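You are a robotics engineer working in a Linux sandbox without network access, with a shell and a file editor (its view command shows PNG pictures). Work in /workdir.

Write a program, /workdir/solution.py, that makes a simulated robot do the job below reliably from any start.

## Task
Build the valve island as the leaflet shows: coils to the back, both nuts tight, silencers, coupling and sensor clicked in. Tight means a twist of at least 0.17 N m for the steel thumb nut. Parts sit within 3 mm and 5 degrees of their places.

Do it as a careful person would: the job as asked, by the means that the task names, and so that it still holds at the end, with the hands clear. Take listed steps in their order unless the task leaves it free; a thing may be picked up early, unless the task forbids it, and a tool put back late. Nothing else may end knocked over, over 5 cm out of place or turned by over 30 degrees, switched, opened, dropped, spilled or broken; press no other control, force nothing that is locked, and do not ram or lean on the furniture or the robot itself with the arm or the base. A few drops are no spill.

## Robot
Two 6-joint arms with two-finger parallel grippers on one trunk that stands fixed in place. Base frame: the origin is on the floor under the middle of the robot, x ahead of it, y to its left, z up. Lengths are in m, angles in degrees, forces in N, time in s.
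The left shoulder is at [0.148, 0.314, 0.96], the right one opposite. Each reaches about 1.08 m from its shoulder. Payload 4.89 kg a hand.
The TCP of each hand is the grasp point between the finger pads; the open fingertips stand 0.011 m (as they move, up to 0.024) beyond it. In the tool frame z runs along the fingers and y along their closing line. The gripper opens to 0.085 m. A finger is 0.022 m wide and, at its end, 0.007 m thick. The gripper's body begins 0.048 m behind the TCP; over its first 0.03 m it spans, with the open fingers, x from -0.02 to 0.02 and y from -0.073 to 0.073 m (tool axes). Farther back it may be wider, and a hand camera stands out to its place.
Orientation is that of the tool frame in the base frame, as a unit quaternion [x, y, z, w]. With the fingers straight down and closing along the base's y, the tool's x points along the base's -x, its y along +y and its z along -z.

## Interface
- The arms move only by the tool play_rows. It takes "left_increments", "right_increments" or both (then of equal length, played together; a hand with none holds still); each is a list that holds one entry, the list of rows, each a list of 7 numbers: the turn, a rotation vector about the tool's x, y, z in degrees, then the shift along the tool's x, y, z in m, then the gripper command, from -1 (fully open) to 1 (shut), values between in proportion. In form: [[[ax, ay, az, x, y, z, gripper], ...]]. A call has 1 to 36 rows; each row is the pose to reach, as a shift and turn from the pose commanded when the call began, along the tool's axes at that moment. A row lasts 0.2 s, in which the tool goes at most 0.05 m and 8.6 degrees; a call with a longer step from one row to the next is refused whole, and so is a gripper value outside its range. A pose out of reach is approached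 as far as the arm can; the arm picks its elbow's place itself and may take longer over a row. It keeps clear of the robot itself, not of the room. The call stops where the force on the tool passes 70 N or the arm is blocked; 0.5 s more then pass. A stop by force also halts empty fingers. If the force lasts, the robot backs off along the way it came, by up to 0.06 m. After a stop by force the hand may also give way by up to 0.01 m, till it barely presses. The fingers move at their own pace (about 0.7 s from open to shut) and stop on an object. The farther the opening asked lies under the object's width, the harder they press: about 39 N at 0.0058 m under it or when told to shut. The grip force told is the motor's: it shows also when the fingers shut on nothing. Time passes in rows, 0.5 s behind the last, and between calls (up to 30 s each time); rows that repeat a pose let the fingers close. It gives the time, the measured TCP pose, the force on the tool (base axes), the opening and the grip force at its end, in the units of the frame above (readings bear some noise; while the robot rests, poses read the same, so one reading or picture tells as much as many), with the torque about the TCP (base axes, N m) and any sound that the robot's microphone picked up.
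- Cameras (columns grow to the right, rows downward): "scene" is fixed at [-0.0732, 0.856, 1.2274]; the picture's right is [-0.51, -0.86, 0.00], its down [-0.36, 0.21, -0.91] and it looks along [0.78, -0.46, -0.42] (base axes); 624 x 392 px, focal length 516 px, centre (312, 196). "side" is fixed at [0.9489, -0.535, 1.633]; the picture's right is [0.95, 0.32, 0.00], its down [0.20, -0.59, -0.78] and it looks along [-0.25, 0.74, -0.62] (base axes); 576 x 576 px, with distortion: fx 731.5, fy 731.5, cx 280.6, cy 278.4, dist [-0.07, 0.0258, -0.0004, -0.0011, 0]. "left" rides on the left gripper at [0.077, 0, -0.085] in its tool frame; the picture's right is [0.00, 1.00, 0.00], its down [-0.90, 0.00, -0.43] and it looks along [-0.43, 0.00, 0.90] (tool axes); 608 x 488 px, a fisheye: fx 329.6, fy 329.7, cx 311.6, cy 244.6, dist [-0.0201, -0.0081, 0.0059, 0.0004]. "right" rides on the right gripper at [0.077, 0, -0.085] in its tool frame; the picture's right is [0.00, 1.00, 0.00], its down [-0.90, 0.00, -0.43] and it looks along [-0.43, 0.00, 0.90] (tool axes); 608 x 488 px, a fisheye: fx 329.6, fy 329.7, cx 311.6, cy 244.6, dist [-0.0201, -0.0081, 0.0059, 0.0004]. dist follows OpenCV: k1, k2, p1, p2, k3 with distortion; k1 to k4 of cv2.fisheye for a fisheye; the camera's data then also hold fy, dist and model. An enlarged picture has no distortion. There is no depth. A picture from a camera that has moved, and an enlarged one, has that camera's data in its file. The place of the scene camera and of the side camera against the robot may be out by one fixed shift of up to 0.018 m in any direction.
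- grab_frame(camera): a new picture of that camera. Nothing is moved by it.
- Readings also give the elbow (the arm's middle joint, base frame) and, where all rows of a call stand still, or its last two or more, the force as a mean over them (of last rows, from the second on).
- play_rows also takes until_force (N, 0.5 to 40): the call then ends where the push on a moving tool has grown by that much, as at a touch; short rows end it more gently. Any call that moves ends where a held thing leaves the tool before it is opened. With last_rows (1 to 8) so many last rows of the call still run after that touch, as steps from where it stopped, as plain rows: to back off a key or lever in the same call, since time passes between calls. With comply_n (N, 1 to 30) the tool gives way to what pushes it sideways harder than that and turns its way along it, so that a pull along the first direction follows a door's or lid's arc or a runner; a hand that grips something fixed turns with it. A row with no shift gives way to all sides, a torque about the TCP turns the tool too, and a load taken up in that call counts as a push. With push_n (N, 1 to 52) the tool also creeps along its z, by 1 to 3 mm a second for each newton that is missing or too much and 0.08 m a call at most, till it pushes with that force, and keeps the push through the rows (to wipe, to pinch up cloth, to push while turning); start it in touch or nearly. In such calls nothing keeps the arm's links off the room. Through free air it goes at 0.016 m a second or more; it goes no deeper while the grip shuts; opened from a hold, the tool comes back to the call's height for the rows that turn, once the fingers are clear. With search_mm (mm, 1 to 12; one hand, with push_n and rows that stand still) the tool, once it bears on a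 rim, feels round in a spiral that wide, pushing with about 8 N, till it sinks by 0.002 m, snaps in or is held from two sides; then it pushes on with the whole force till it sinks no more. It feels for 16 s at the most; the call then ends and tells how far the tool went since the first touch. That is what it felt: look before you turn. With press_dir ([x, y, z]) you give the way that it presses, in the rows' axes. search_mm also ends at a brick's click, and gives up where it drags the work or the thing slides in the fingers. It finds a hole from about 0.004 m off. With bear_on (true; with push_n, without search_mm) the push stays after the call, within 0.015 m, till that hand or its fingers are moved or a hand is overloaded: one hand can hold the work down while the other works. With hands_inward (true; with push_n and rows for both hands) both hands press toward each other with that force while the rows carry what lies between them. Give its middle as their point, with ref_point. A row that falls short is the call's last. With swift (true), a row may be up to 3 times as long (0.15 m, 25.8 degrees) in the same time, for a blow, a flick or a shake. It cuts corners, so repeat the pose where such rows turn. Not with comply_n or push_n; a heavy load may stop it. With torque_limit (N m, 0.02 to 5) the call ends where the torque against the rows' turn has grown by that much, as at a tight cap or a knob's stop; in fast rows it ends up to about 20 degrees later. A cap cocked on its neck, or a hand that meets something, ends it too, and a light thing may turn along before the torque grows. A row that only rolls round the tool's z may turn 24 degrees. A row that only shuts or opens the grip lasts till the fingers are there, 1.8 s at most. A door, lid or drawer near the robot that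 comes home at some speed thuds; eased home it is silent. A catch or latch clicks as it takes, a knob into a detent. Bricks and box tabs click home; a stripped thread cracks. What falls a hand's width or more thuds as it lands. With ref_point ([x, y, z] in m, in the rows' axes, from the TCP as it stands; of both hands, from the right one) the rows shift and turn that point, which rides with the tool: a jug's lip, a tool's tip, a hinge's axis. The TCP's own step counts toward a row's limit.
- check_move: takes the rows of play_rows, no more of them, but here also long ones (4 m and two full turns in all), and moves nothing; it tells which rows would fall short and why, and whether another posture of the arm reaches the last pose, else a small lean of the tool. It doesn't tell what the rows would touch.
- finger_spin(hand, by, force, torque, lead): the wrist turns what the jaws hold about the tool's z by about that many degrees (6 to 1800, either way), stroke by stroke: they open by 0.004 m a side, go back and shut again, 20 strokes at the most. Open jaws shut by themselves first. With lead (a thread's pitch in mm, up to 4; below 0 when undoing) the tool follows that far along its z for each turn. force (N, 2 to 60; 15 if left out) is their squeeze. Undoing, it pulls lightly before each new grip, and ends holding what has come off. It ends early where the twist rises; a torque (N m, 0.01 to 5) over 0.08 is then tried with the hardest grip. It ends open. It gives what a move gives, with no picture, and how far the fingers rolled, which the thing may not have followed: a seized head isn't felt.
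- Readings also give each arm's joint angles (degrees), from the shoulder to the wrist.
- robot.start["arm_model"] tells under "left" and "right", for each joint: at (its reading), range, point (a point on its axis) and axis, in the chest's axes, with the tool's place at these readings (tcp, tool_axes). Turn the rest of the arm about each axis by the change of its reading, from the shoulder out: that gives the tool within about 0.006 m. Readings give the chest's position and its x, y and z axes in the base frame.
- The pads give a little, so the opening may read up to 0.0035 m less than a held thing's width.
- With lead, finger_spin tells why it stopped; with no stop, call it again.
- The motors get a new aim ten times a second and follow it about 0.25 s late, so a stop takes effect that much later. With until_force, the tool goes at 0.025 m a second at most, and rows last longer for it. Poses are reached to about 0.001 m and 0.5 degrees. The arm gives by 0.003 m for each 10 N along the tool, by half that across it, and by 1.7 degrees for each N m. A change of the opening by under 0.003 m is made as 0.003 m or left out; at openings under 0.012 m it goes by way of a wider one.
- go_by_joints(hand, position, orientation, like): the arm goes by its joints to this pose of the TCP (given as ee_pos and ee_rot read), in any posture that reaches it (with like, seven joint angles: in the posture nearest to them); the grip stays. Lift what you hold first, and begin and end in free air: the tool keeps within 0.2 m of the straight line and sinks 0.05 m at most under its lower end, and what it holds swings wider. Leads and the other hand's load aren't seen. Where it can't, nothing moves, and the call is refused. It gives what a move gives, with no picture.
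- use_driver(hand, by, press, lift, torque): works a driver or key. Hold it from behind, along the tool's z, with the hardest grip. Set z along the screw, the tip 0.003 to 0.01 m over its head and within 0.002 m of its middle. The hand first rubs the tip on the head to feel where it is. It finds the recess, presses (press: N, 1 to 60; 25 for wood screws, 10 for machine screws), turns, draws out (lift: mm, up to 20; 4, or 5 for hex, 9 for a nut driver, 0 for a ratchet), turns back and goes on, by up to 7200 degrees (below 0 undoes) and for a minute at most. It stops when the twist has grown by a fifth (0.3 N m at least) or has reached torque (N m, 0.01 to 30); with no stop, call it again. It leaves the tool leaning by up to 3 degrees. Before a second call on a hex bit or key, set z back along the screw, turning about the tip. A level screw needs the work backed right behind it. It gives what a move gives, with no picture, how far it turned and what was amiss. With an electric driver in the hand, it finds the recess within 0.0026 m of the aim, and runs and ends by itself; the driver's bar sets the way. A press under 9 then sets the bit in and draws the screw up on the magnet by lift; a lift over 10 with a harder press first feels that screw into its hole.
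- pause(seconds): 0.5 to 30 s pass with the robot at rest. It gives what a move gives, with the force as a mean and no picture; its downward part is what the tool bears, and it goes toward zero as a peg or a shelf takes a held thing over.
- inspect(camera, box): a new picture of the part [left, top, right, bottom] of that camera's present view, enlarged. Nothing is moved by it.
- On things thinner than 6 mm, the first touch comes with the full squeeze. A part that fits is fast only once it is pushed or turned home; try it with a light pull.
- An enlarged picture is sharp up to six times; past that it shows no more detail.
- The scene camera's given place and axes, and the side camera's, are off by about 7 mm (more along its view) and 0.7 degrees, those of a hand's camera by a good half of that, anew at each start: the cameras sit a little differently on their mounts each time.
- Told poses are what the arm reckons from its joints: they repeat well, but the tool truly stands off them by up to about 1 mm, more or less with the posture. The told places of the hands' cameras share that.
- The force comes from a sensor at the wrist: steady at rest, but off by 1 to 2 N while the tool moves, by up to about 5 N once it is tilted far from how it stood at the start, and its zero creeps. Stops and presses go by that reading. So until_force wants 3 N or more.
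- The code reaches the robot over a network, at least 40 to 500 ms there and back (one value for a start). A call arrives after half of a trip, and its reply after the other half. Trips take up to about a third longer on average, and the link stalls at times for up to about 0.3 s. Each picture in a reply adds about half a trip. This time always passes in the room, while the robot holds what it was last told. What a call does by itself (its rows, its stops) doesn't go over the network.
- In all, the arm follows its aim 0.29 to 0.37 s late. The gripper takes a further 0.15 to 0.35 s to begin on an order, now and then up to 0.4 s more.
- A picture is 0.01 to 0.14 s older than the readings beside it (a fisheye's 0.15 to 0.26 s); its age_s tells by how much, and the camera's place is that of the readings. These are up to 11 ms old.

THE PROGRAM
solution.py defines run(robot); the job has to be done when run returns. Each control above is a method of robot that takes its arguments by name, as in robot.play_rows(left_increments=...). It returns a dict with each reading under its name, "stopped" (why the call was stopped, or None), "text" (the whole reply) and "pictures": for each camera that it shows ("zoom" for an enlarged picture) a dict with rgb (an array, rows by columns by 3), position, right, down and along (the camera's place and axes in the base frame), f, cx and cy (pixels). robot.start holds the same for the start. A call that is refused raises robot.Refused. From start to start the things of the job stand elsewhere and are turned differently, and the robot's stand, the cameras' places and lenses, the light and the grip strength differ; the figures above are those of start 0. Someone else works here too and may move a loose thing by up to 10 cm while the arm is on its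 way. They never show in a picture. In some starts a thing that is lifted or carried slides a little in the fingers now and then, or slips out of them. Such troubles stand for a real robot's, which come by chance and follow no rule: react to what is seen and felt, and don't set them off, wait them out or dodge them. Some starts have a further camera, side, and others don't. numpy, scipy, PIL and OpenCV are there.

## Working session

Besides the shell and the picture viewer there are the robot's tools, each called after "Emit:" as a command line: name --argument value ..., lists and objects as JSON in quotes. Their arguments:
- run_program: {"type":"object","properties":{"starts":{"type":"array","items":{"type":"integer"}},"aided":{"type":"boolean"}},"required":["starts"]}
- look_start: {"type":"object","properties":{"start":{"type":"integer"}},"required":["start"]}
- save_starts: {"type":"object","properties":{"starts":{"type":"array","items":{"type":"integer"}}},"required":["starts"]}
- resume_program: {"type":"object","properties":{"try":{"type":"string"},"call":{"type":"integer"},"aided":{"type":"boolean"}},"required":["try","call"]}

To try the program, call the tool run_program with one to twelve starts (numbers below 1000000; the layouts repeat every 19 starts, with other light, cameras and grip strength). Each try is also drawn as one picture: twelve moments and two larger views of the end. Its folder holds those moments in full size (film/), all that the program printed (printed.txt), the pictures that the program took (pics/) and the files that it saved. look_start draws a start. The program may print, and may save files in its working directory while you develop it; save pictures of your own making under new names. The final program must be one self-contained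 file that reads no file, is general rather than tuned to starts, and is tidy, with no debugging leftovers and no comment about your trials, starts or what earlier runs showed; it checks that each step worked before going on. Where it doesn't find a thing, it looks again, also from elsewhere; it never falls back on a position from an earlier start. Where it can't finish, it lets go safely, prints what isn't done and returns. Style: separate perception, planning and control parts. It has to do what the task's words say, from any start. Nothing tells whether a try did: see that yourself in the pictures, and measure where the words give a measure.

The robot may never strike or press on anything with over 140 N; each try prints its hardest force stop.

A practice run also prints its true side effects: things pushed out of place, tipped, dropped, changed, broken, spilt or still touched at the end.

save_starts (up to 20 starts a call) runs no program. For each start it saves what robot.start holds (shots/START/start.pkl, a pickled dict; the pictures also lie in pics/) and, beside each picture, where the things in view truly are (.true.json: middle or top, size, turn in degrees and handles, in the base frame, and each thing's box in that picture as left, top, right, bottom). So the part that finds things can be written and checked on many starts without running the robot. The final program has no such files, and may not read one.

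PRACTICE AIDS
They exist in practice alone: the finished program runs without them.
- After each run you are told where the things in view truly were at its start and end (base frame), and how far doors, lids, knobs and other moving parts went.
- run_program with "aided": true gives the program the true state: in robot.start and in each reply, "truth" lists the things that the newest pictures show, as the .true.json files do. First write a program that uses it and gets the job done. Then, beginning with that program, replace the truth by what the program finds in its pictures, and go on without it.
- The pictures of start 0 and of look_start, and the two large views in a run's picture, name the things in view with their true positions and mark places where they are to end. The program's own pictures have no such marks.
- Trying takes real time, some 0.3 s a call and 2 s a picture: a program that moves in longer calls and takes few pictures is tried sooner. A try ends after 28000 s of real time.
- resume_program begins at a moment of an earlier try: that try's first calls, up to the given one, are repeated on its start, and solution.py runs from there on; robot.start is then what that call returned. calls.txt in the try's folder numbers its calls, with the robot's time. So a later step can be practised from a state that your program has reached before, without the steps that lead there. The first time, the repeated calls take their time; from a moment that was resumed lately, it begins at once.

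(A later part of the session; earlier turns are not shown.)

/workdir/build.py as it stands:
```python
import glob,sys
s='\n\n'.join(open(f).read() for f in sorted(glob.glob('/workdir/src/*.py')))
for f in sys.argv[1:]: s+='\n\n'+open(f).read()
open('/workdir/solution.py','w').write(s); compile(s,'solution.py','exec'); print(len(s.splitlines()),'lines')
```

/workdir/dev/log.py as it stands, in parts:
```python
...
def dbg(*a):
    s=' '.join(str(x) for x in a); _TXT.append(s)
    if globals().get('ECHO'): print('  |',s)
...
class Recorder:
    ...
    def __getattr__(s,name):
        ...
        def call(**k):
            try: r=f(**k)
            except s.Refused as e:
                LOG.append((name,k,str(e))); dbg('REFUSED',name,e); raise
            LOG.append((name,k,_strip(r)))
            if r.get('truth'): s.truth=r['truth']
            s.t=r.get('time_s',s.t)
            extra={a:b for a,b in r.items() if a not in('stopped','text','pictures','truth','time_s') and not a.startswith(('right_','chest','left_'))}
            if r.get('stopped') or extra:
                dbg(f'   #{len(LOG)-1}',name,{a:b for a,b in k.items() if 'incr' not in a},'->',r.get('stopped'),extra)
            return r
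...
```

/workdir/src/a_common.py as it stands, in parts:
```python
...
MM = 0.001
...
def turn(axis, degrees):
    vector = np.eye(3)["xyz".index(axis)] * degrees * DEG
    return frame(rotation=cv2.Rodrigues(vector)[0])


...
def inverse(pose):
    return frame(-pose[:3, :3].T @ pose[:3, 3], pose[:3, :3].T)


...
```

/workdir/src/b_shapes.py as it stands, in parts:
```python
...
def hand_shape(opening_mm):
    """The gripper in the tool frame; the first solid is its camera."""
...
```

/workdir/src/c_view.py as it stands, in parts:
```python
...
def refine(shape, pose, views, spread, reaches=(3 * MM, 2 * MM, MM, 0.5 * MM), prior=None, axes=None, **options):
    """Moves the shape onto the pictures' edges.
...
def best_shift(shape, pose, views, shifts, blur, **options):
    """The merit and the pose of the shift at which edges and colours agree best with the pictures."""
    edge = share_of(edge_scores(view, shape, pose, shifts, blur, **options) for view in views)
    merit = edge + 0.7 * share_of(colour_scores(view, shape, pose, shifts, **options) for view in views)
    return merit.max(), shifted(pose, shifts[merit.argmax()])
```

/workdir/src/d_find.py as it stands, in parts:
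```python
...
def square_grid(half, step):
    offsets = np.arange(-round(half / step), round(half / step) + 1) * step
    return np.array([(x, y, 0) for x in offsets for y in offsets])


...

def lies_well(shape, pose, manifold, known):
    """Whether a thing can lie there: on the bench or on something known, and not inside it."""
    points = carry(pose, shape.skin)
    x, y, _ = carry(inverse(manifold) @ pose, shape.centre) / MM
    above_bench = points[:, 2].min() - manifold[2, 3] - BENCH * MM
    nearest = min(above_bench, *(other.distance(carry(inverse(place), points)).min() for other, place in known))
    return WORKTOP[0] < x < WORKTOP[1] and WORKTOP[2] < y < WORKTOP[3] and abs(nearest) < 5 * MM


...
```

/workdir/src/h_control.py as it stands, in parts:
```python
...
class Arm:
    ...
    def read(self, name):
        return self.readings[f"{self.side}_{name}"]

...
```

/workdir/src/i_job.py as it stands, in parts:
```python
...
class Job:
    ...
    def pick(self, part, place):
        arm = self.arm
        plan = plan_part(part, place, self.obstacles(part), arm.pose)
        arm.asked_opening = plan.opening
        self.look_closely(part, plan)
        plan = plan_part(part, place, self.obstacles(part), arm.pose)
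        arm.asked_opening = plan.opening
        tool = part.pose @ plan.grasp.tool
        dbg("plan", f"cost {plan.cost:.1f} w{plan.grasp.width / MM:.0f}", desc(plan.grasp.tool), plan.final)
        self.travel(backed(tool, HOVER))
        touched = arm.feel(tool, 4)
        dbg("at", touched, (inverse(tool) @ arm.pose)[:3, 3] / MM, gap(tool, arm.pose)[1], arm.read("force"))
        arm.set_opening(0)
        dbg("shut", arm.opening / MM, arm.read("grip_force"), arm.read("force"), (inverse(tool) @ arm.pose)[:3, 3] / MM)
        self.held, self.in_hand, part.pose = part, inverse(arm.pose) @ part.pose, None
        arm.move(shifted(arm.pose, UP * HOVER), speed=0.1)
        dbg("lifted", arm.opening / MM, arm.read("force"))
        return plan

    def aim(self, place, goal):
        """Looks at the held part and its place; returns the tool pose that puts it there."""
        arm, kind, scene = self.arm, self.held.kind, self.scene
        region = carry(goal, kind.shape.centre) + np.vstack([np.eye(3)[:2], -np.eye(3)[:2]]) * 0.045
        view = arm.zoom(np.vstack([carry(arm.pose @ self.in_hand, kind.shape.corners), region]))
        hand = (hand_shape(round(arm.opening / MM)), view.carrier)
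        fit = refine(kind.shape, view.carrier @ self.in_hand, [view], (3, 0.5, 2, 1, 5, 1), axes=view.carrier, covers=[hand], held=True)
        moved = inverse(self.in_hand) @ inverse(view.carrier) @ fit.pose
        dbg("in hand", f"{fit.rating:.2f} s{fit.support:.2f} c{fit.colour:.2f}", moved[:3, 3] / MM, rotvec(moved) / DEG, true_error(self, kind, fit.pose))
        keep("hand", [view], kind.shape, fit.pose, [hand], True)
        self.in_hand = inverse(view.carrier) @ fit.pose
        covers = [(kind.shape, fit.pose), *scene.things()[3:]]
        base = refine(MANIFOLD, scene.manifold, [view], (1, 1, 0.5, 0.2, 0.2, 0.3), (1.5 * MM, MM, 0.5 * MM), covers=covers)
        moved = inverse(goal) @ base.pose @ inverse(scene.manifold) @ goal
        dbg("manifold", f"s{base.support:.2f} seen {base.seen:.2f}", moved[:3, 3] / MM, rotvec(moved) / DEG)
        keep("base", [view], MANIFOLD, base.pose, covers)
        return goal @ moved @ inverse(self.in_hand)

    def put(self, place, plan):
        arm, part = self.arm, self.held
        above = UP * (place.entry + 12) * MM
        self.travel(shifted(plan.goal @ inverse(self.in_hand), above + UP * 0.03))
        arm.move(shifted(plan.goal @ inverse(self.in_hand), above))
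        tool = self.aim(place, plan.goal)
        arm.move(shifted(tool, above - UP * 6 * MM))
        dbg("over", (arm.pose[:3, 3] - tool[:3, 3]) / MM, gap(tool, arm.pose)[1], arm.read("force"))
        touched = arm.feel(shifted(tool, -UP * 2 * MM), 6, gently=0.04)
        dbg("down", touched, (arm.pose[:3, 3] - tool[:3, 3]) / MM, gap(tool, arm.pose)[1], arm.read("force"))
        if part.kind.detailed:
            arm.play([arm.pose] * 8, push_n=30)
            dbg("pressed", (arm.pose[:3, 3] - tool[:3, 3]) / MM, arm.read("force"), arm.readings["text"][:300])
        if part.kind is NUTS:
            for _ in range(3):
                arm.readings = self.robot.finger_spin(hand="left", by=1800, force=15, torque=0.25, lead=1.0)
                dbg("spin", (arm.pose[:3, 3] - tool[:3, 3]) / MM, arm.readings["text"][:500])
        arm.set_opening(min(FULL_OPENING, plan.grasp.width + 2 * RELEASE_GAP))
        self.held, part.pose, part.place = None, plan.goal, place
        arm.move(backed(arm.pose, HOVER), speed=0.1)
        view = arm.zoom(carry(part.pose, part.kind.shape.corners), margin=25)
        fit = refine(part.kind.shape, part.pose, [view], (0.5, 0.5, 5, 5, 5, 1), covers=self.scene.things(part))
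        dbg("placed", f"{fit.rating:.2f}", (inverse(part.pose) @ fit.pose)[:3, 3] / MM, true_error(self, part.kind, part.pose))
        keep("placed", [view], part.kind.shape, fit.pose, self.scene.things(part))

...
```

```bash
cd /workdir && cat runs/009_start0/dbg.txt | cut -c1-420; ls runs/009_start0; cat mont.py
```

```text
   #1 play_rows {} -> None {"right joints allow a turn about the tool's z of": [150.0, -190.0]}
   #2 play_rows {} -> None {"left joints allow a turn about the tool's z of": [200.0, -140.0]}
   #3 inspect {'camera': 'left', 'box': [123, 54, 502, 434]} -> None {'1.20 times; it has an f, cx and cy of its own': ''}
   #4 play_rows {} -> None {"left joints allow a turn about the tool's z of": [110.0, -230.0]}
   #5 inspect {'camera': 'left', 'box': [127, 47, 496, 417]} -> None {'1.23 times; it has an f, cx and cy of its own': ''}
   #6 play_rows {} -> None {"left joints allow a turn about the tool's z of": [190.0, -150.0]}
   #7 inspect {'camera': 'left', 'box': [96, 29, 526, 459]} -> None {'0.95 times; it has an f, cx and cy of its own': ''}
   #8 play_rows {} -> None {"left joints allow a turn about the tool's z of": [280.0, -60.0]}
   #9 inspect {'camera': 'left', 'box': [126, 46, 496, 416]} -> None {'1.22 times; it has an f, cx and cy of its own': ''}
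   #10 play_rows {} -> None {"left joints allow a turn about the tool's z of": [200.0, -140.0]}
   #11 inspect {'camera': 'left', 'box': [105, 35, 518, 449]} -> None {'1.02 times; it has an f, cx and cy of its own': ''}
   #12 play_rows {} -> None {"left joints allow a turn about the tool's z of": [160.0, -180.0]}
   #13 grab_frame {'camera': 'left'} -> None {'taken': ''}
   #14 play_rows {} -> None {"left joints allow a turn about the tool's z of": [170.0, -180.0]}
   #15 grab_frame {'camera': 'left'} -> None {'taken': ''}
   #16 play_rows {} -> None {"left joints allow a turn about the tool's z of": [190.0, -160.0]}
   #17 grab_frame {'camera': 'left'} -> None {'taken': ''}
   #18 play_rows {} -> None {"left joints allow a turn about the tool's z of": [200.0, -140.0]}
   #19 grab_frame {'camera': 'left'} -> None {'taken': ''}
   #20 play_rows {} -> None {"left joints allow a turn about the tool's z of": [210.0, -130.0]}
   #21 grab_frame {'camera': 'left'} -> None {'taken': ''}
   #22 play_rows {} -> None {"left joints allow a turn about the tool's z of": [220.0, -130.0]}
   #23 grab_frame {'camera': 'left'} -> None {'taken': ''}
   #24 play_rows {} -> None {"left joints allow a turn about the tool's z of": [200.0, -140.0]}
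   #25 grab_frame {'camera': 'left'} -> None {'taken': ''}
   #26 play_rows {} -> None {"left joints allow a turn about the tool's z of": [190.0, -160.0]}
   #27 grab_frame {'camera': 'left'} -> None {'taken': ''}
== gasket 1  call 27 t 49 cpu 33
   #28 play_rows {} -> None {"left joints allow a turn about the tool's z of": [110.0, -230.0]}
   #29 inspect {'camera': 'left', 'box': [227, 0, 399, 172]} -> None {'2.48 times; it has an f, cx and cy of its own': ''}
   #30 play_rows {} -> None {"left joints allow a turn about the tool's z of": [100.0, -250.0]}
   #31 inspect {'camera': 'left', 'box': [230, 151, 399, 320]} -> None {'3.41 times; it has an f, cx and cy of its own': ''}
close gasket 0.90 s0.90 c1.00 [491.4 506.3 719.7] yaw -45.4 tilt 0.0 was [491.2 506.4 719.4] yaw -45.2 tilt 0.1 ERR [ 0.06  0.54 -0.35] tyaw -45.0 ttilt 0
plan cost 1.5 w62 [ 0.   0.  18.9] yaw 180.0 tilt 180.0 True
   #32 play_rows {} -> None {"left joints allow a turn about the tool's z of": [100.0, -250.0]}
   #33 play_rows {'until_force': 4} -> None {"left joints allow a turn about the tool's z of": [100.0, -250.0]}
at None [-0.15  0.1  -0.5 ] 0.28948825746330836 [0.2, -0.5, 0.4]
   #34 play_rows {} -> None {"left joints allow a turn about the tool's z of": [100.0, -250.0]}
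shut 61.9 38.6 [0.0, -0.4, 0.4] [-0.08  0.17 -0.5 ]
   #35 play_rows {} -> None {"left joints allow a turn about the tool's z of": [100.0, -250.0]}
lifted 61.9 [-0.5, -0.1, -0.2]
   #36 play_rows {} -> None {"left joints allow a turn about the tool's z of": [100.0, -240.0]}
   #37 play_rows {} -> None {"left joints allow a turn about the tool's z of": [100.0, -240.0]}
   #38 inspect {'camera': 'left', 'box': [209, 170, 420, 380]} -> None {'2.60 times; it has an f, cx and cy of its own': ''}
in hand 0.79 s0.79 c1.00 [ 0.55  0.57 -0.85] [-0.03 -0.13  0.19] ERR [ 0.54  1.19 -1.5 ] tyaw -45.0 ttilt 0
manifold s1.00 seen 0.18 [ 1.11  0.48 -0.48] [ 0.01 -0.11 -0.11]
   #39 play_rows {} -> None {"left joints allow a turn about the tool's z of": [100.0, -240.0]}
over [-0.13 -0.56 19.63] 0.1723894432984297 [-0.4, -0.5, 0.4]
   #40 play_rows {'until_force': 6} -> None {"left joints allow a turn about the tool's z of": [100.0, -240.0]}
down None [ 0.37 -0.16 -0.47] 0.1723894432984297 [-0.5, -0.6, 2.9]
   #41 play_rows {} -> None {"left joints allow a turn about the tool's z of": [100.0, -240.0]}
   #42 play_rows {} -> None {"left joints allow a turn about the tool's z of": [100.0, -240.0]}
   #43 inspect {'camera': 'left', 'box': [228, 150, 398, 321]} -> None {'3.38 times; it has an f, cx and cy of its own': ''}
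placed 0.66 [0.1  0.13 1.47] ERR [-0.8   0.42 -0.25] tyaw -45.0 ttilt 0
== gasket 2  call 43 t 110 cpu 34
   #44 play_rows {} -> None {"left joints allow a turn about the tool's z of": [130.0, -210.0]}
   #45 inspect {'camera': 'left', 'box': [230, 0, 403, 172]} -> None {'2.47 times; it has an f, cx and cy of its own': ''}
   #46 play_rows {} -> None {"left joints allow a turn about the tool's z of": [120.0, -220.0]}
   #47 inspect {'camera': 'left', 'box': [227, 153, 396, 322]} -> None {'3.41 times; it has an f, cx and cy of its own': ''}
close gasket 0.89 s0.89 c0.99 [646.3 351.2 721.5] yaw -46.1 tilt 12.0 was [645.7 351.  721.2] yaw -46.2 tilt 8.4 ERR [ 0.5   0.4  -0.58] tyaw -46.0 ttilt 12
plan cost 1.6 w62 [ 0.  0. 19.] yaw 180.0 tilt 180.0 True
   #48 play_rows {} -> None {"left joints allow a turn about the tool's z of": [120.0, -220.0]}
   #49 play_rows {'until_force': 4} -> None {"left joints allow a turn about the tool's z of": [120.0, -220.0]}
at None [-0.32 -0.48  0.18] 0.08413114897041471 [-0.4, -0.6, 0.7]
   #50 play_rows {} -> None {"left joints allow a turn about the tool's z of": [120.0, -220.0]}
shut 61.9 38.8 [-1.3, -0.3, 3.5] [-0.19 -0.13 -0.1 ]
   #51 play_rows {} -> None {"left joints allow a turn about the tool's z of": [120.0, -220.0]}
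lifted 61.9 [-0.7, -0.5, -0.2]
   #52 play_rows {} -> None {"left joints allow a turn about the tool's z of": [100.0, -240.0]}
   #53 play_rows {} -> None {"left joints allow a turn about the tool's z of": [100.0, -240.0]}
   #54 inspect {'camera': 'left', 'box': [210, 169, 421, 380]} -> None {'2.60 times; it has an f, cx and cy of its own': ''}
in hand 0.54 s0.54 c0.90 [-0.17  0.03 -0.37] [ 0.25 -7.41 -0.31] ERR [ 0.13  0.62 -1.48] tyaw -45.0 ttilt 1
manifold s0.96 seen 0.19 [ 0.76  0.32 -0.44] [ 0.   -0.06 -0.02]
   #55 play_rows {} -> None {"left joints allow a turn about the tool's z of": [110.0, -240.0]}
over [-0.4  -0.1  19.94] 0.21902779123752328 [-0.5, -0.4, 0.3]
   #56 play_rows {'until_force': 6} -> stopped in row 16 (left hand): the force on the tool changed by as much as was asked; the commanded pose now lies on the row's line, as far along as the tool got {"left joints allow a turn about the tool's z of": [110.0, -240.0], 'stopped in row 16 (left hand)': "the force on the tool changed by as much as was asked; the commanded pose now lies on the row's line, as far along as
down stopped in row 16 (left hand): the force on the tool changed by as much as was asked; the commanded pose now lies on the row's line, as far along as the tool got [-0.3   0.3   1.24] 0.20086054042425636 [-0.7, 0.0, 0.5]
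   #57 play_rows {} -> None {"left joints allow a turn about the tool's z of": [110.0, -240.0]}
   #58 play_rows {} -> None {"left joints allow a turn about the tool's z of": [110.0, -230.0]}
   #59 inspect {'camera': 'left', 'box': [230, 151, 398, 319]} -> None {'3.43 times; it has an f, cx and cy of its own': ''}
placed 0.84 [0.39 0.58 0.49] ERR [-0.35 -0.25 -0.25] tyaw -45.0 ttilt 0
== blue valve  call 59 t 141 cpu 35
   #60 play_rows {} -> None {"left joints allow a turn about the tool's z of": [80.0, -260.0]}
   #61 inspect {'camera': 'left', 'box': [214, 0, 414, 200]} -> None {'2.18 times; it has an f, cx and cy of its own': ''}
   #62 play_rows {} -> None {"left joints allow a turn about the tool's z of": [80.0, -260.0]}
   #63 inspect {'camera': 'left', 'box': [211, 148, 418, 355]} -> None {'2.71 times; it has an f, cx and cy of its own': ''}
close blue valve 0.87 s0.87 c0.97 [844.9 311.3 718.9] yaw 175.0 tilt 0.2 was [844.3 311.6 719.2] yaw 174.5 tilt 0.1 ERR [ 0.8   0.74 -0.76] tyaw 175.0 ttilt 0
plan cost 0.6 w21 [ 0.   4.1 40.5] yaw -90.0 tilt 170.0 True
   #64 play_rows {} -> None {"left joints allow a turn about the tool's z of": [80.0, -260.0]}
   #65 play_rows {'until_force': 4} -> None {"left joints allow a turn about the tool's z of": [80.0, -260.0]}
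at None [-0.31  0.01  0.35] 0.1649726281414277 [0.0, -0.2, -0.1]
   #66 play_rows {} -> None {"left joints allow a turn about the tool's z of": [80.0, -260.0]}
shut 22.1 39.0 [-0.7, 0.0, 0.3] [-0.27  0.01  0.15]
   #67 play_rows {} -> None {"left joints allow a turn about the tool's z of": [80.0, -260.0]}
lifted 22.1 [-0.3, -0.6, -1.7]
   #68 play_rows {} -> None {"left joints allow a turn about the tool's z of": [190.0, -150.0]}
   #69 play_rows {} -> None {"left joints allow a turn about the tool's z of": [190.0, -150.0]}
   #70 inspect {'camera': 'left', 'box': [188, 203, 441, 456]} -> None {'1.90 times; it has an f, cx and cy of its own': ''}
in hand 0.85 s0.85 c0.90 [-0.3   0.04  0.88] [-0.94 -0.15  0.03] ERR [-0.53  0.64 -0.31] tyaw -45.0 ttilt 0
manifold s1.00 seen 0.09 [-0.23  0.15 -0.03] [-0.01 -0.   -0.01]
   #71 play_rows {} -> None {"left joints allow a turn about the tool's z of": [190.0, -150.0]}
over [ 0.53 -0.36 16.4 ] 0.2716527046445272 [-0.6, -0.2, -0.4]
   #72 play_rows {'until_force': 6} -> None {"left joints allow a turn about the tool's z of": [190.0, -150.0]}
down None [-0.17 -0.16  0.5 ] 0.3791239298170814 [-0.7, -0.8, 4.9]
   #73 play_rows {} -> None {"left joints allow a turn about the tool's z of": [190.0, -150.0]}
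   #74 play_rows {} -> None {"left joints allow a turn about the tool's z of": [190.0, -150.0]}
   #75 inspect {'camera': 'left', 'box': [208, 149, 419, 360]} -> None {'2.65 times; it has an f, cx and cy of its own': ''}
placed 0.75 [-0.06 -0.68  0.02] ERR [-0.1   0.53  0.1 ] tyaw -45.0 ttilt 0
== back silencer  call 75 t 178 cpu 36
   #76 play_rows {} -> None {"left joints allow a turn about the tool's z of": [210.0, -140.0]}
   #77 inspect {'camera': 'left', 'box': [267, 4, 367, 104]} -> None {'3.94 times; it has an f, cx and cy of its own': ''}
   #78 play_rows {} -> None {"left joints allow a turn about the tool's z of": [210.0, -130.0]}
   #79 inspect {'camera': 'left', 'box': [264, 183, 364, 283]} -> None {'5.95 times; it has an f, cx and cy of its own': ''}
close silencer 0.97 s0.97 c0.96 [679.1 312.6 719.8] yaw -48.8 tilt 0.0 was [678.9 311.8 719.4] yaw -46.9 tilt 0.0 ERR [-0.37  0.53 -0.24] tyaw 111.0 ttilt 0
plan cost 0.2 w16 [ 0.   0.  46.2] yaw -90.0 tilt 180.0 True
   #80 play_rows {} -> None {"left joints allow a turn about the tool's z of": [210.0, -130.0]}
   #81 play_rows {'until_force': 4} -> None {"left joints allow a turn about the tool's z of": [210.0, -130.0]}
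at None [-0.55 -0.26 -0.34] 0.2774681257393856 [0.0, -0.3, 0.0]
   #82 play_rows {} -> None {"left joints allow a turn about the tool's z of": [210.0, -130.0]}
shut 16.0 38.5 [-0.2, -0.3, 0.0] [-0.55 -0.26 -0.34]
   #83 play_rows {} -> None {"left joints allow a turn about the tool's z of": [210.0, -130.0]}
lifted 16.0 [0.0, -0.3, -0.8]
   #84 play_rows {} -> None {"left joints allow a turn about the tool's z of": [180.0, -170.0]}
   #85 play_rows {} -> None {"left joints allow a turn about the tool's z of": [180.0, -170.0]}
   #86 inspect {'camera': 'left', 'box': [201, 154, 420, 373]} -> None {'2.51 times; it has an f, cx and cy of its own': ''}
in hand 0.90 s0.90 c0.94 [-0.01 -0.3   0.3 ] [-0.13 -0.29  0.  ] ERR [0.27 0.72 0.06] tyaw 85.0 ttilt 1
manifold s1.00 seen 0.15 [ 0.07  0.78 -0.35] [-0.04  0.05  0.09]
   #87 play_rows {} -> None {"left joints allow a turn about the tool's z of": [180.0, -170.0]}
over [-0.06 -0.89 18.26] 0.5129630030161499 [-0.3, 0.1, 0.0]
   #88 play_rows {'until_force': 6} -> stopped in row 14 (left hand): the force on the tool changed by as much as was asked; the commanded pose now lies on the row's line, as far along as the tool got {"left joints allow a turn about the tool's z of": [180.0, -170.0], 'stopped in row 14 (left hand)': "the force on the tool changed by as much as was asked; the commanded pose now lies on the row's line, as far along as
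down stopped in row 14 (left hand): the force on the tool changed by as much as was asked; the commanded pose now lies on the row's line, as far along as the tool got [-0.06 -0.49  3.06] 0.356534600524993 [-0.6, -1.1, 0.6]
   #89 play_rows {'push_n': 30} -> None {"left joints allow a turn about the tool's z of": [180.0, -170.0], 'heard': 'snap'}
pressed [ 1.34 -0.09 -3.84] [-5.6, -1.9, 26.2] time_s: 208.0
left_ee_pos: [0.8039, 0.4228, 0.7828]
left_ee_rot: [-0.134, 0.991, 0.003, 0.004]
left_force: [-5.6, -1.9, 26.2]
left_mean force: [-5.57, -2.23, 21.16]
left_ft_torque: [-0.05, 0.01, -0.04]
left_opening: 0.016
left_grip_force: 39.1
left_joint angles: [-10.5, 47.0, 0.0, 78.3, 125.7, 90.3,
   #90 play_rows {} -> None {"left joints allow a turn about the tool's z of": [180.0, -170.0]}
   #91 play_rows {} -> None {"left joints allow a turn about the tool's z of": [180.0, -170.0]}
   #92 inspect {'camera': 'left', 'box': [262, 193, 367, 298]} -> None {'5.68 times; it has an f, cx and cy of its own': ''}
placed 0.90 [0.34 0.02 2.19] ERR [-0.83  0.69 -1.25] tyaw 86.0 ttilt 0
calls.txt
dbg.txt
film
film.png
k001_close.jpg
k002_close.jpg
k003_hand.jpg
k004_base.jpg
k005_placed.jpg
k006_close.jpg
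k007_close.jpg
k008_hand.jpg
k009_base.jpg
k010_placed.jpg
k011_close.jpg
k012_close.jpg
k013_hand.jpg
k014_base.jpg
k015_placed.jpg
k016_close.jpg
k017_close.jpg
k018_hand.jpg
k019_base.jpg
k020_placed.jpg
log.pkl
pics
printed.txt
snap.pkl
solution.py
import sys,cv2,numpy as np
# usage: mont.py out cols size rot files...
out,cols,size,rot=sys.argv[1],int(sys.argv[2]),int(sys.argv[3]),int(sys.argv[4])
ims=[]
for f in sys.argv[5:]:
    im=cv2.imread(f)
    if rot: im=im[::-1,::-1].copy()
    s=size/max(im.shape[:2]); im=cv2.resize(im,None,fx=s,fy=s,interpolation=cv2.INTER_AREA if s<1 else cv2.INTER_CUBIC)
    cv2.putText(im,'/'.join(f.split('/')[-3::2])[-30:],(4,14),0,0.45,(0,255,255),1); ims.append(im)
H=max(i.shape[0] for i in ims);W=max(i.shape[1] for i in ims)
ims=[cv2.copyMakeBorder(i,0,H-i.shape[0],0,W-i.shape[1],cv2.BORDER_CONSTANT) for i in ims]
while len(ims)%cols: ims.append(np.zeros((H,W,3),np.uint8))
cv2.imwrite(out,np.vstack([np.hstack(ims[i:i+cols]) for i in range(0,len(ims),cols)]))
```

```bash
cd /workdir && python3 mont.py tmp/m.jpg 5 380 0 runs/009_start0/k0*.jpg && sed -i "s/not a.startswith(('right_','chest','left_'))}/not a.startswith(('right','chest','left','stopped','taken')) and 'times' not in a}/; s/'->',r.get('stopped'),extra/'->',(r.get('stopped') or '')[:95],extra/" dev/log.py
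```

```text
(no output)
```

View /workdir/tmp/m.jpg

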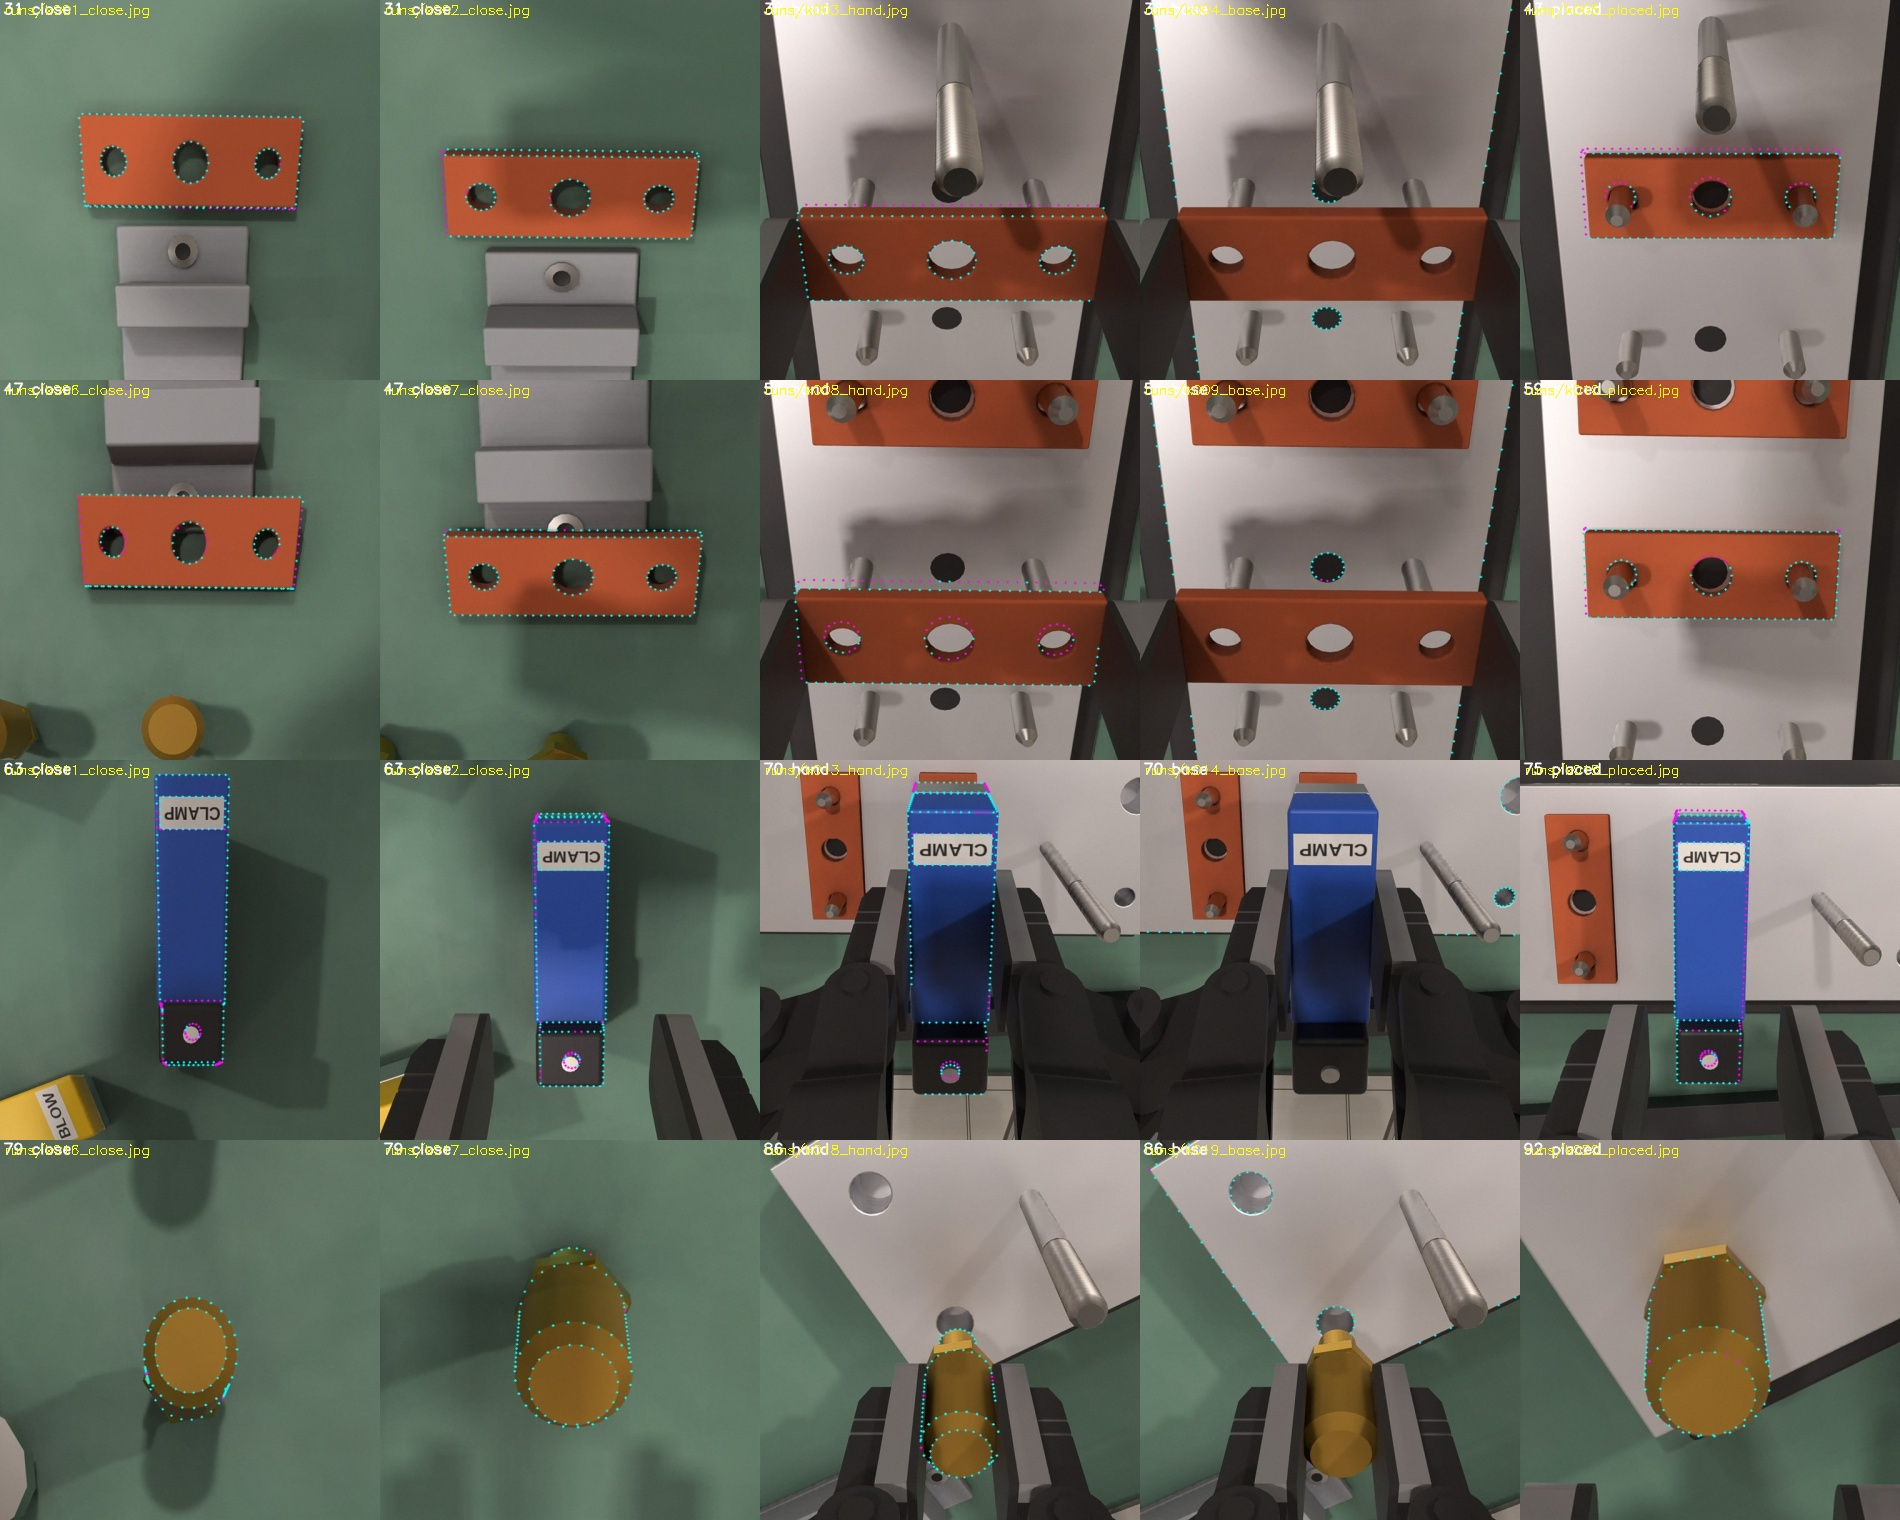

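```bash
cd /workdir && python3 - <<'E'
p='src/d_find.py'; s=open(p).read()
s=s.replace('''def lies_well(''','''def fit_held(kind, expected, view):
    """The part in the hand: where it is expected, unless it has plainly slid or turned between the pads."""
    tool = view.carrier
    options = dict(covers=[(hand_shape(round(view.opening / MM)), tool)], held=True)

    def best(reach, step, tilts, spread):
        shifts = square_grid(reach, step)[:, [0, 2, 1]] @ tool[:3, :3].T
        hits = [best_shift(kind.shape, tool @ turn("y", tilt) @ inverse(tool) @ expected, [view], shifts, step, **options)
                for tilt in tilts]
        return [refine(kind.shape, pose, [view], spread, (1.2 * step, 0.7 * MM, 0.5 * MM), axes=tool,
                       prior=expected if reach < 3 * MM else None, **options)
                for _, pose in sorted(hits, key=lambda hit: -hit[0])[:3]]

    still = max(best(2 * MM, 0.5 * MM, (-2, 0, 2), (1, 0.7, 0.7, 1, 1.5, 1)), key=lambda fit: fit.rating)
    slid = max(best(14 * MM, MM, range(-30, 31, 3), (3, 0.7, 3, 1, 5, 1)), key=lambda fit: fit.rating)
    return slid if slid.rating > still.rating + 0.06 else still


def lies_well(''')
open(p,'w').write(s)
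p='src/i_job.py'; s=open(p).read()
s=s.replace("fit = refine(kind.shape, view.carrier @ self.in_hand, [view], (3, 0.5, 2, 1, 5, 1), axes=view.carrier, covers=[hand], held=True)","fit = fit_held(kind, view.carrier @ self.in_hand, view)")
s=s.replace('''dbg("pressed", (arm.pose[:3, 3] - tool[:3, 3]) / MM, arm.read("force"), arm.readings["text"][:300])''','''dbg("pressed", (arm.pose[:3, 3] - tool[:3, 3]) / MM, arm.read("force"))''')
s=s.replace('''arm.readings["text"][:500])''','''arm.opening, arm.read("force"), arm.read("ft_torque"))''')
s=s.replace('dbg("at", touched,','dbg("at", bool(touched),').replace('dbg("down", touched,','dbg("down", bool(touched),')
open(p,'w').write(s)
E
python3 build.py dev/log.py
```

```text
1594 lines
```

Emit:
run_program --starts '[0,3]' --aided true

```text
start 0: the program ran to its end; ended at 966 s after 277 calls; force stops 0; side effects: none; picture: runs/010_start0/film.png
truly, at the start (base frame, m): valve gasket middle [0.491, 0.506, 0.722], turned -45.0 degrees; blue valve middle [0.843, 0.302, 0.74], turned 175.0 degrees; valve gasket middle [0.569, 0.454, 0.735], turned -49.0 degrees; red valve middle [0.436, 0.638, 0.74], turned -144.0 degrees; valve gasket middle [0.588, 0.402, 0.736], turned -40.0 degrees; yellow valve middle [0.763, 0.242, 0.74], turned 104.0 degrees; valve gasket middle [0.646, 0.351, 0.724], turned -46.0 degrees; green valve middle [0.524, 0.658, 0.74], turned 12.0 degrees; hold down bar middle [0.725, 0.627, 0.725], turned -41.0 degrees; steel thumb nut middle [0.722, 0.291, 0.728], turned 180.0 degrees; steel thumb nut middle [0.832, 0.184, 0.728], turned -105.0 degrees; exhaust silencer middle [0.643, 0.276, 0.741], turned 118.0 degrees; exhaust silencer middle [0.679, 0.312, 0.741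], turned 111.0 degrees; supply coupling middle [0.638, 0.438, 0.739], turned 138.0 degrees; pressure sensor middle [0.613, 0.799, 0.742], turned -134.0 degrees; clamp arm middle [0.308, 0.725, 0.727], turned -45.0 degrees
truly, at the end (base frame, m): valve gasket middle [0.637, 0.555, 0.756], turned -45.0 degrees; blue valve middle [0.643, 0.562, 0.778], turned -45.0 degrees; valve gasket middle [0.732, 0.459, 0.756], turned -45.0 degrees; red valve middle [0.675, 0.53, 0.778], turned -45.0 degrees; valve gasket middle [0.7, 0.492, 0.756], turned -45.0 degrees; yellow valve middle [0.707, 0.499, 0.778], turned -45.0 degrees; valve gasket middle [0.669, 0.524, 0.756], turned -45.0 degrees; green valve middle [0.739, 0.467, 0.778], turned -45.0 degrees; hold down bar middle [0.684, 0.508, 0.802], turned -45.0 degrees; steel thumb nut middle [0.761, 0.431, 0.822], turned 86.0 degrees; steel thumb nut middle [0.608, 0.584, 0.809], turned -131.0 degrees; exhaust silencer middle [0.801, 0.422, 0.763], turned 88.0 degrees; exhaust silencer middle [0.77, 0.391, 0.763], turned 85.0 degrees; supply coupling middle [0.589, 0.598, 0.764], turned 107.0 degrees; pressure sensor middle [0.599, 0.624, 0.764], turned -42.0 degrees; leaflet middle [0.834, 0.676, 0.863], turned -45.0 degrees

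start 3: the program ran to its end; ended at 900 s after 278 calls; force stops 0; side effects: none; picture: runs/010_start3/film.png
truly, at the start (base frame, m): valve gasket middle [0.494, 0.533, 0.722], turned -51.0 degrees; blue valve middle [0.873, 0.302, 0.74], turned 121.0 degrees; valve gasket middle [0.529, 0.464, 0.725], turned -48.0 degrees; red valve middle [0.476, 0.627, 0.74], turned -114.0 degrees; valve gasket middle [0.586, 0.431, 0.725], turned -44.0 degrees; yellow valve middle [0.717, 0.292, 0.74], turned 84.0 degrees; valve gasket middle [0.626, 0.368, 0.736], turned -45.0 degrees; green valve middle [0.553, 0.347, 0.74], turned 56.0 degrees; hold down bar middle [0.762, 0.586, 0.725], turned -45.0 degrees; steel thumb nut middle [0.693, 0.389, 0.728], turned -98.0 degrees; steel thumb nut middle [0.623, 0.291, 0.728], turned 76.0 degrees; exhaust silencer middle [0.775, 0.239, 0.741], turned 108.0 degrees; exhaust silencer middle [0.846, 0.203, 0.741], turned 127.0 degrees; supply coupling middle [0.401, 0.527, 0.739], turned -103.0 degrees; pressure sensor middle [0.822, 0.466, 0.742], turned 14.0 degrees; clamp arm middle [0.308, 0.725, 0.727], turned -45.0 degrees
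truly, at the end (base frame, m): valve gasket middle [0.637, 0.555, 0.756], turned -45.0 degrees; blue valve middle [0.849, 0.372, 0.74], turned 107.0 degrees; valve gasket middle [0.669, 0.524, 0.756], turned -45.0 degrees; red valve middle [0.675, 0.53, 0.778], turned -45.0 degrees; valve gasket middle [0.701, 0.492, 0.756], turned -45.0 degrees; yellow valve middle [0.707, 0.499, 0.778], turned -45.0 degrees; valve gasket middle [0.732, 0.46, 0.756], turned -45.0 degrees; green valve middle [0.739, 0.466, 0.778], turned -45.0 degrees; hold down bar middle [0.684, 0.508, 0.798], turned -45.0 degrees; steel thumb nut middle [0.608, 0.584, 0.808], turned -74.0 degrees; steel thumb nut middle [0.761, 0.431, 0.814], turned 130.0 degrees; exhaust silencer middle [0.77, 0.391, 0.763], turned 79.0 degrees; exhaust silencer middle [0.801, 0.422, 0.763], turned 99.0 degrees; supply coupling middle [0.583, 0.598, 0.764], turned -61.0 degrees; pressure sensor middle [0.599, 0.624, 0.764], turned 48.0 degrees; leaflet middle [0.802, 0.705, 0.863], turned -43.0 degrees
```

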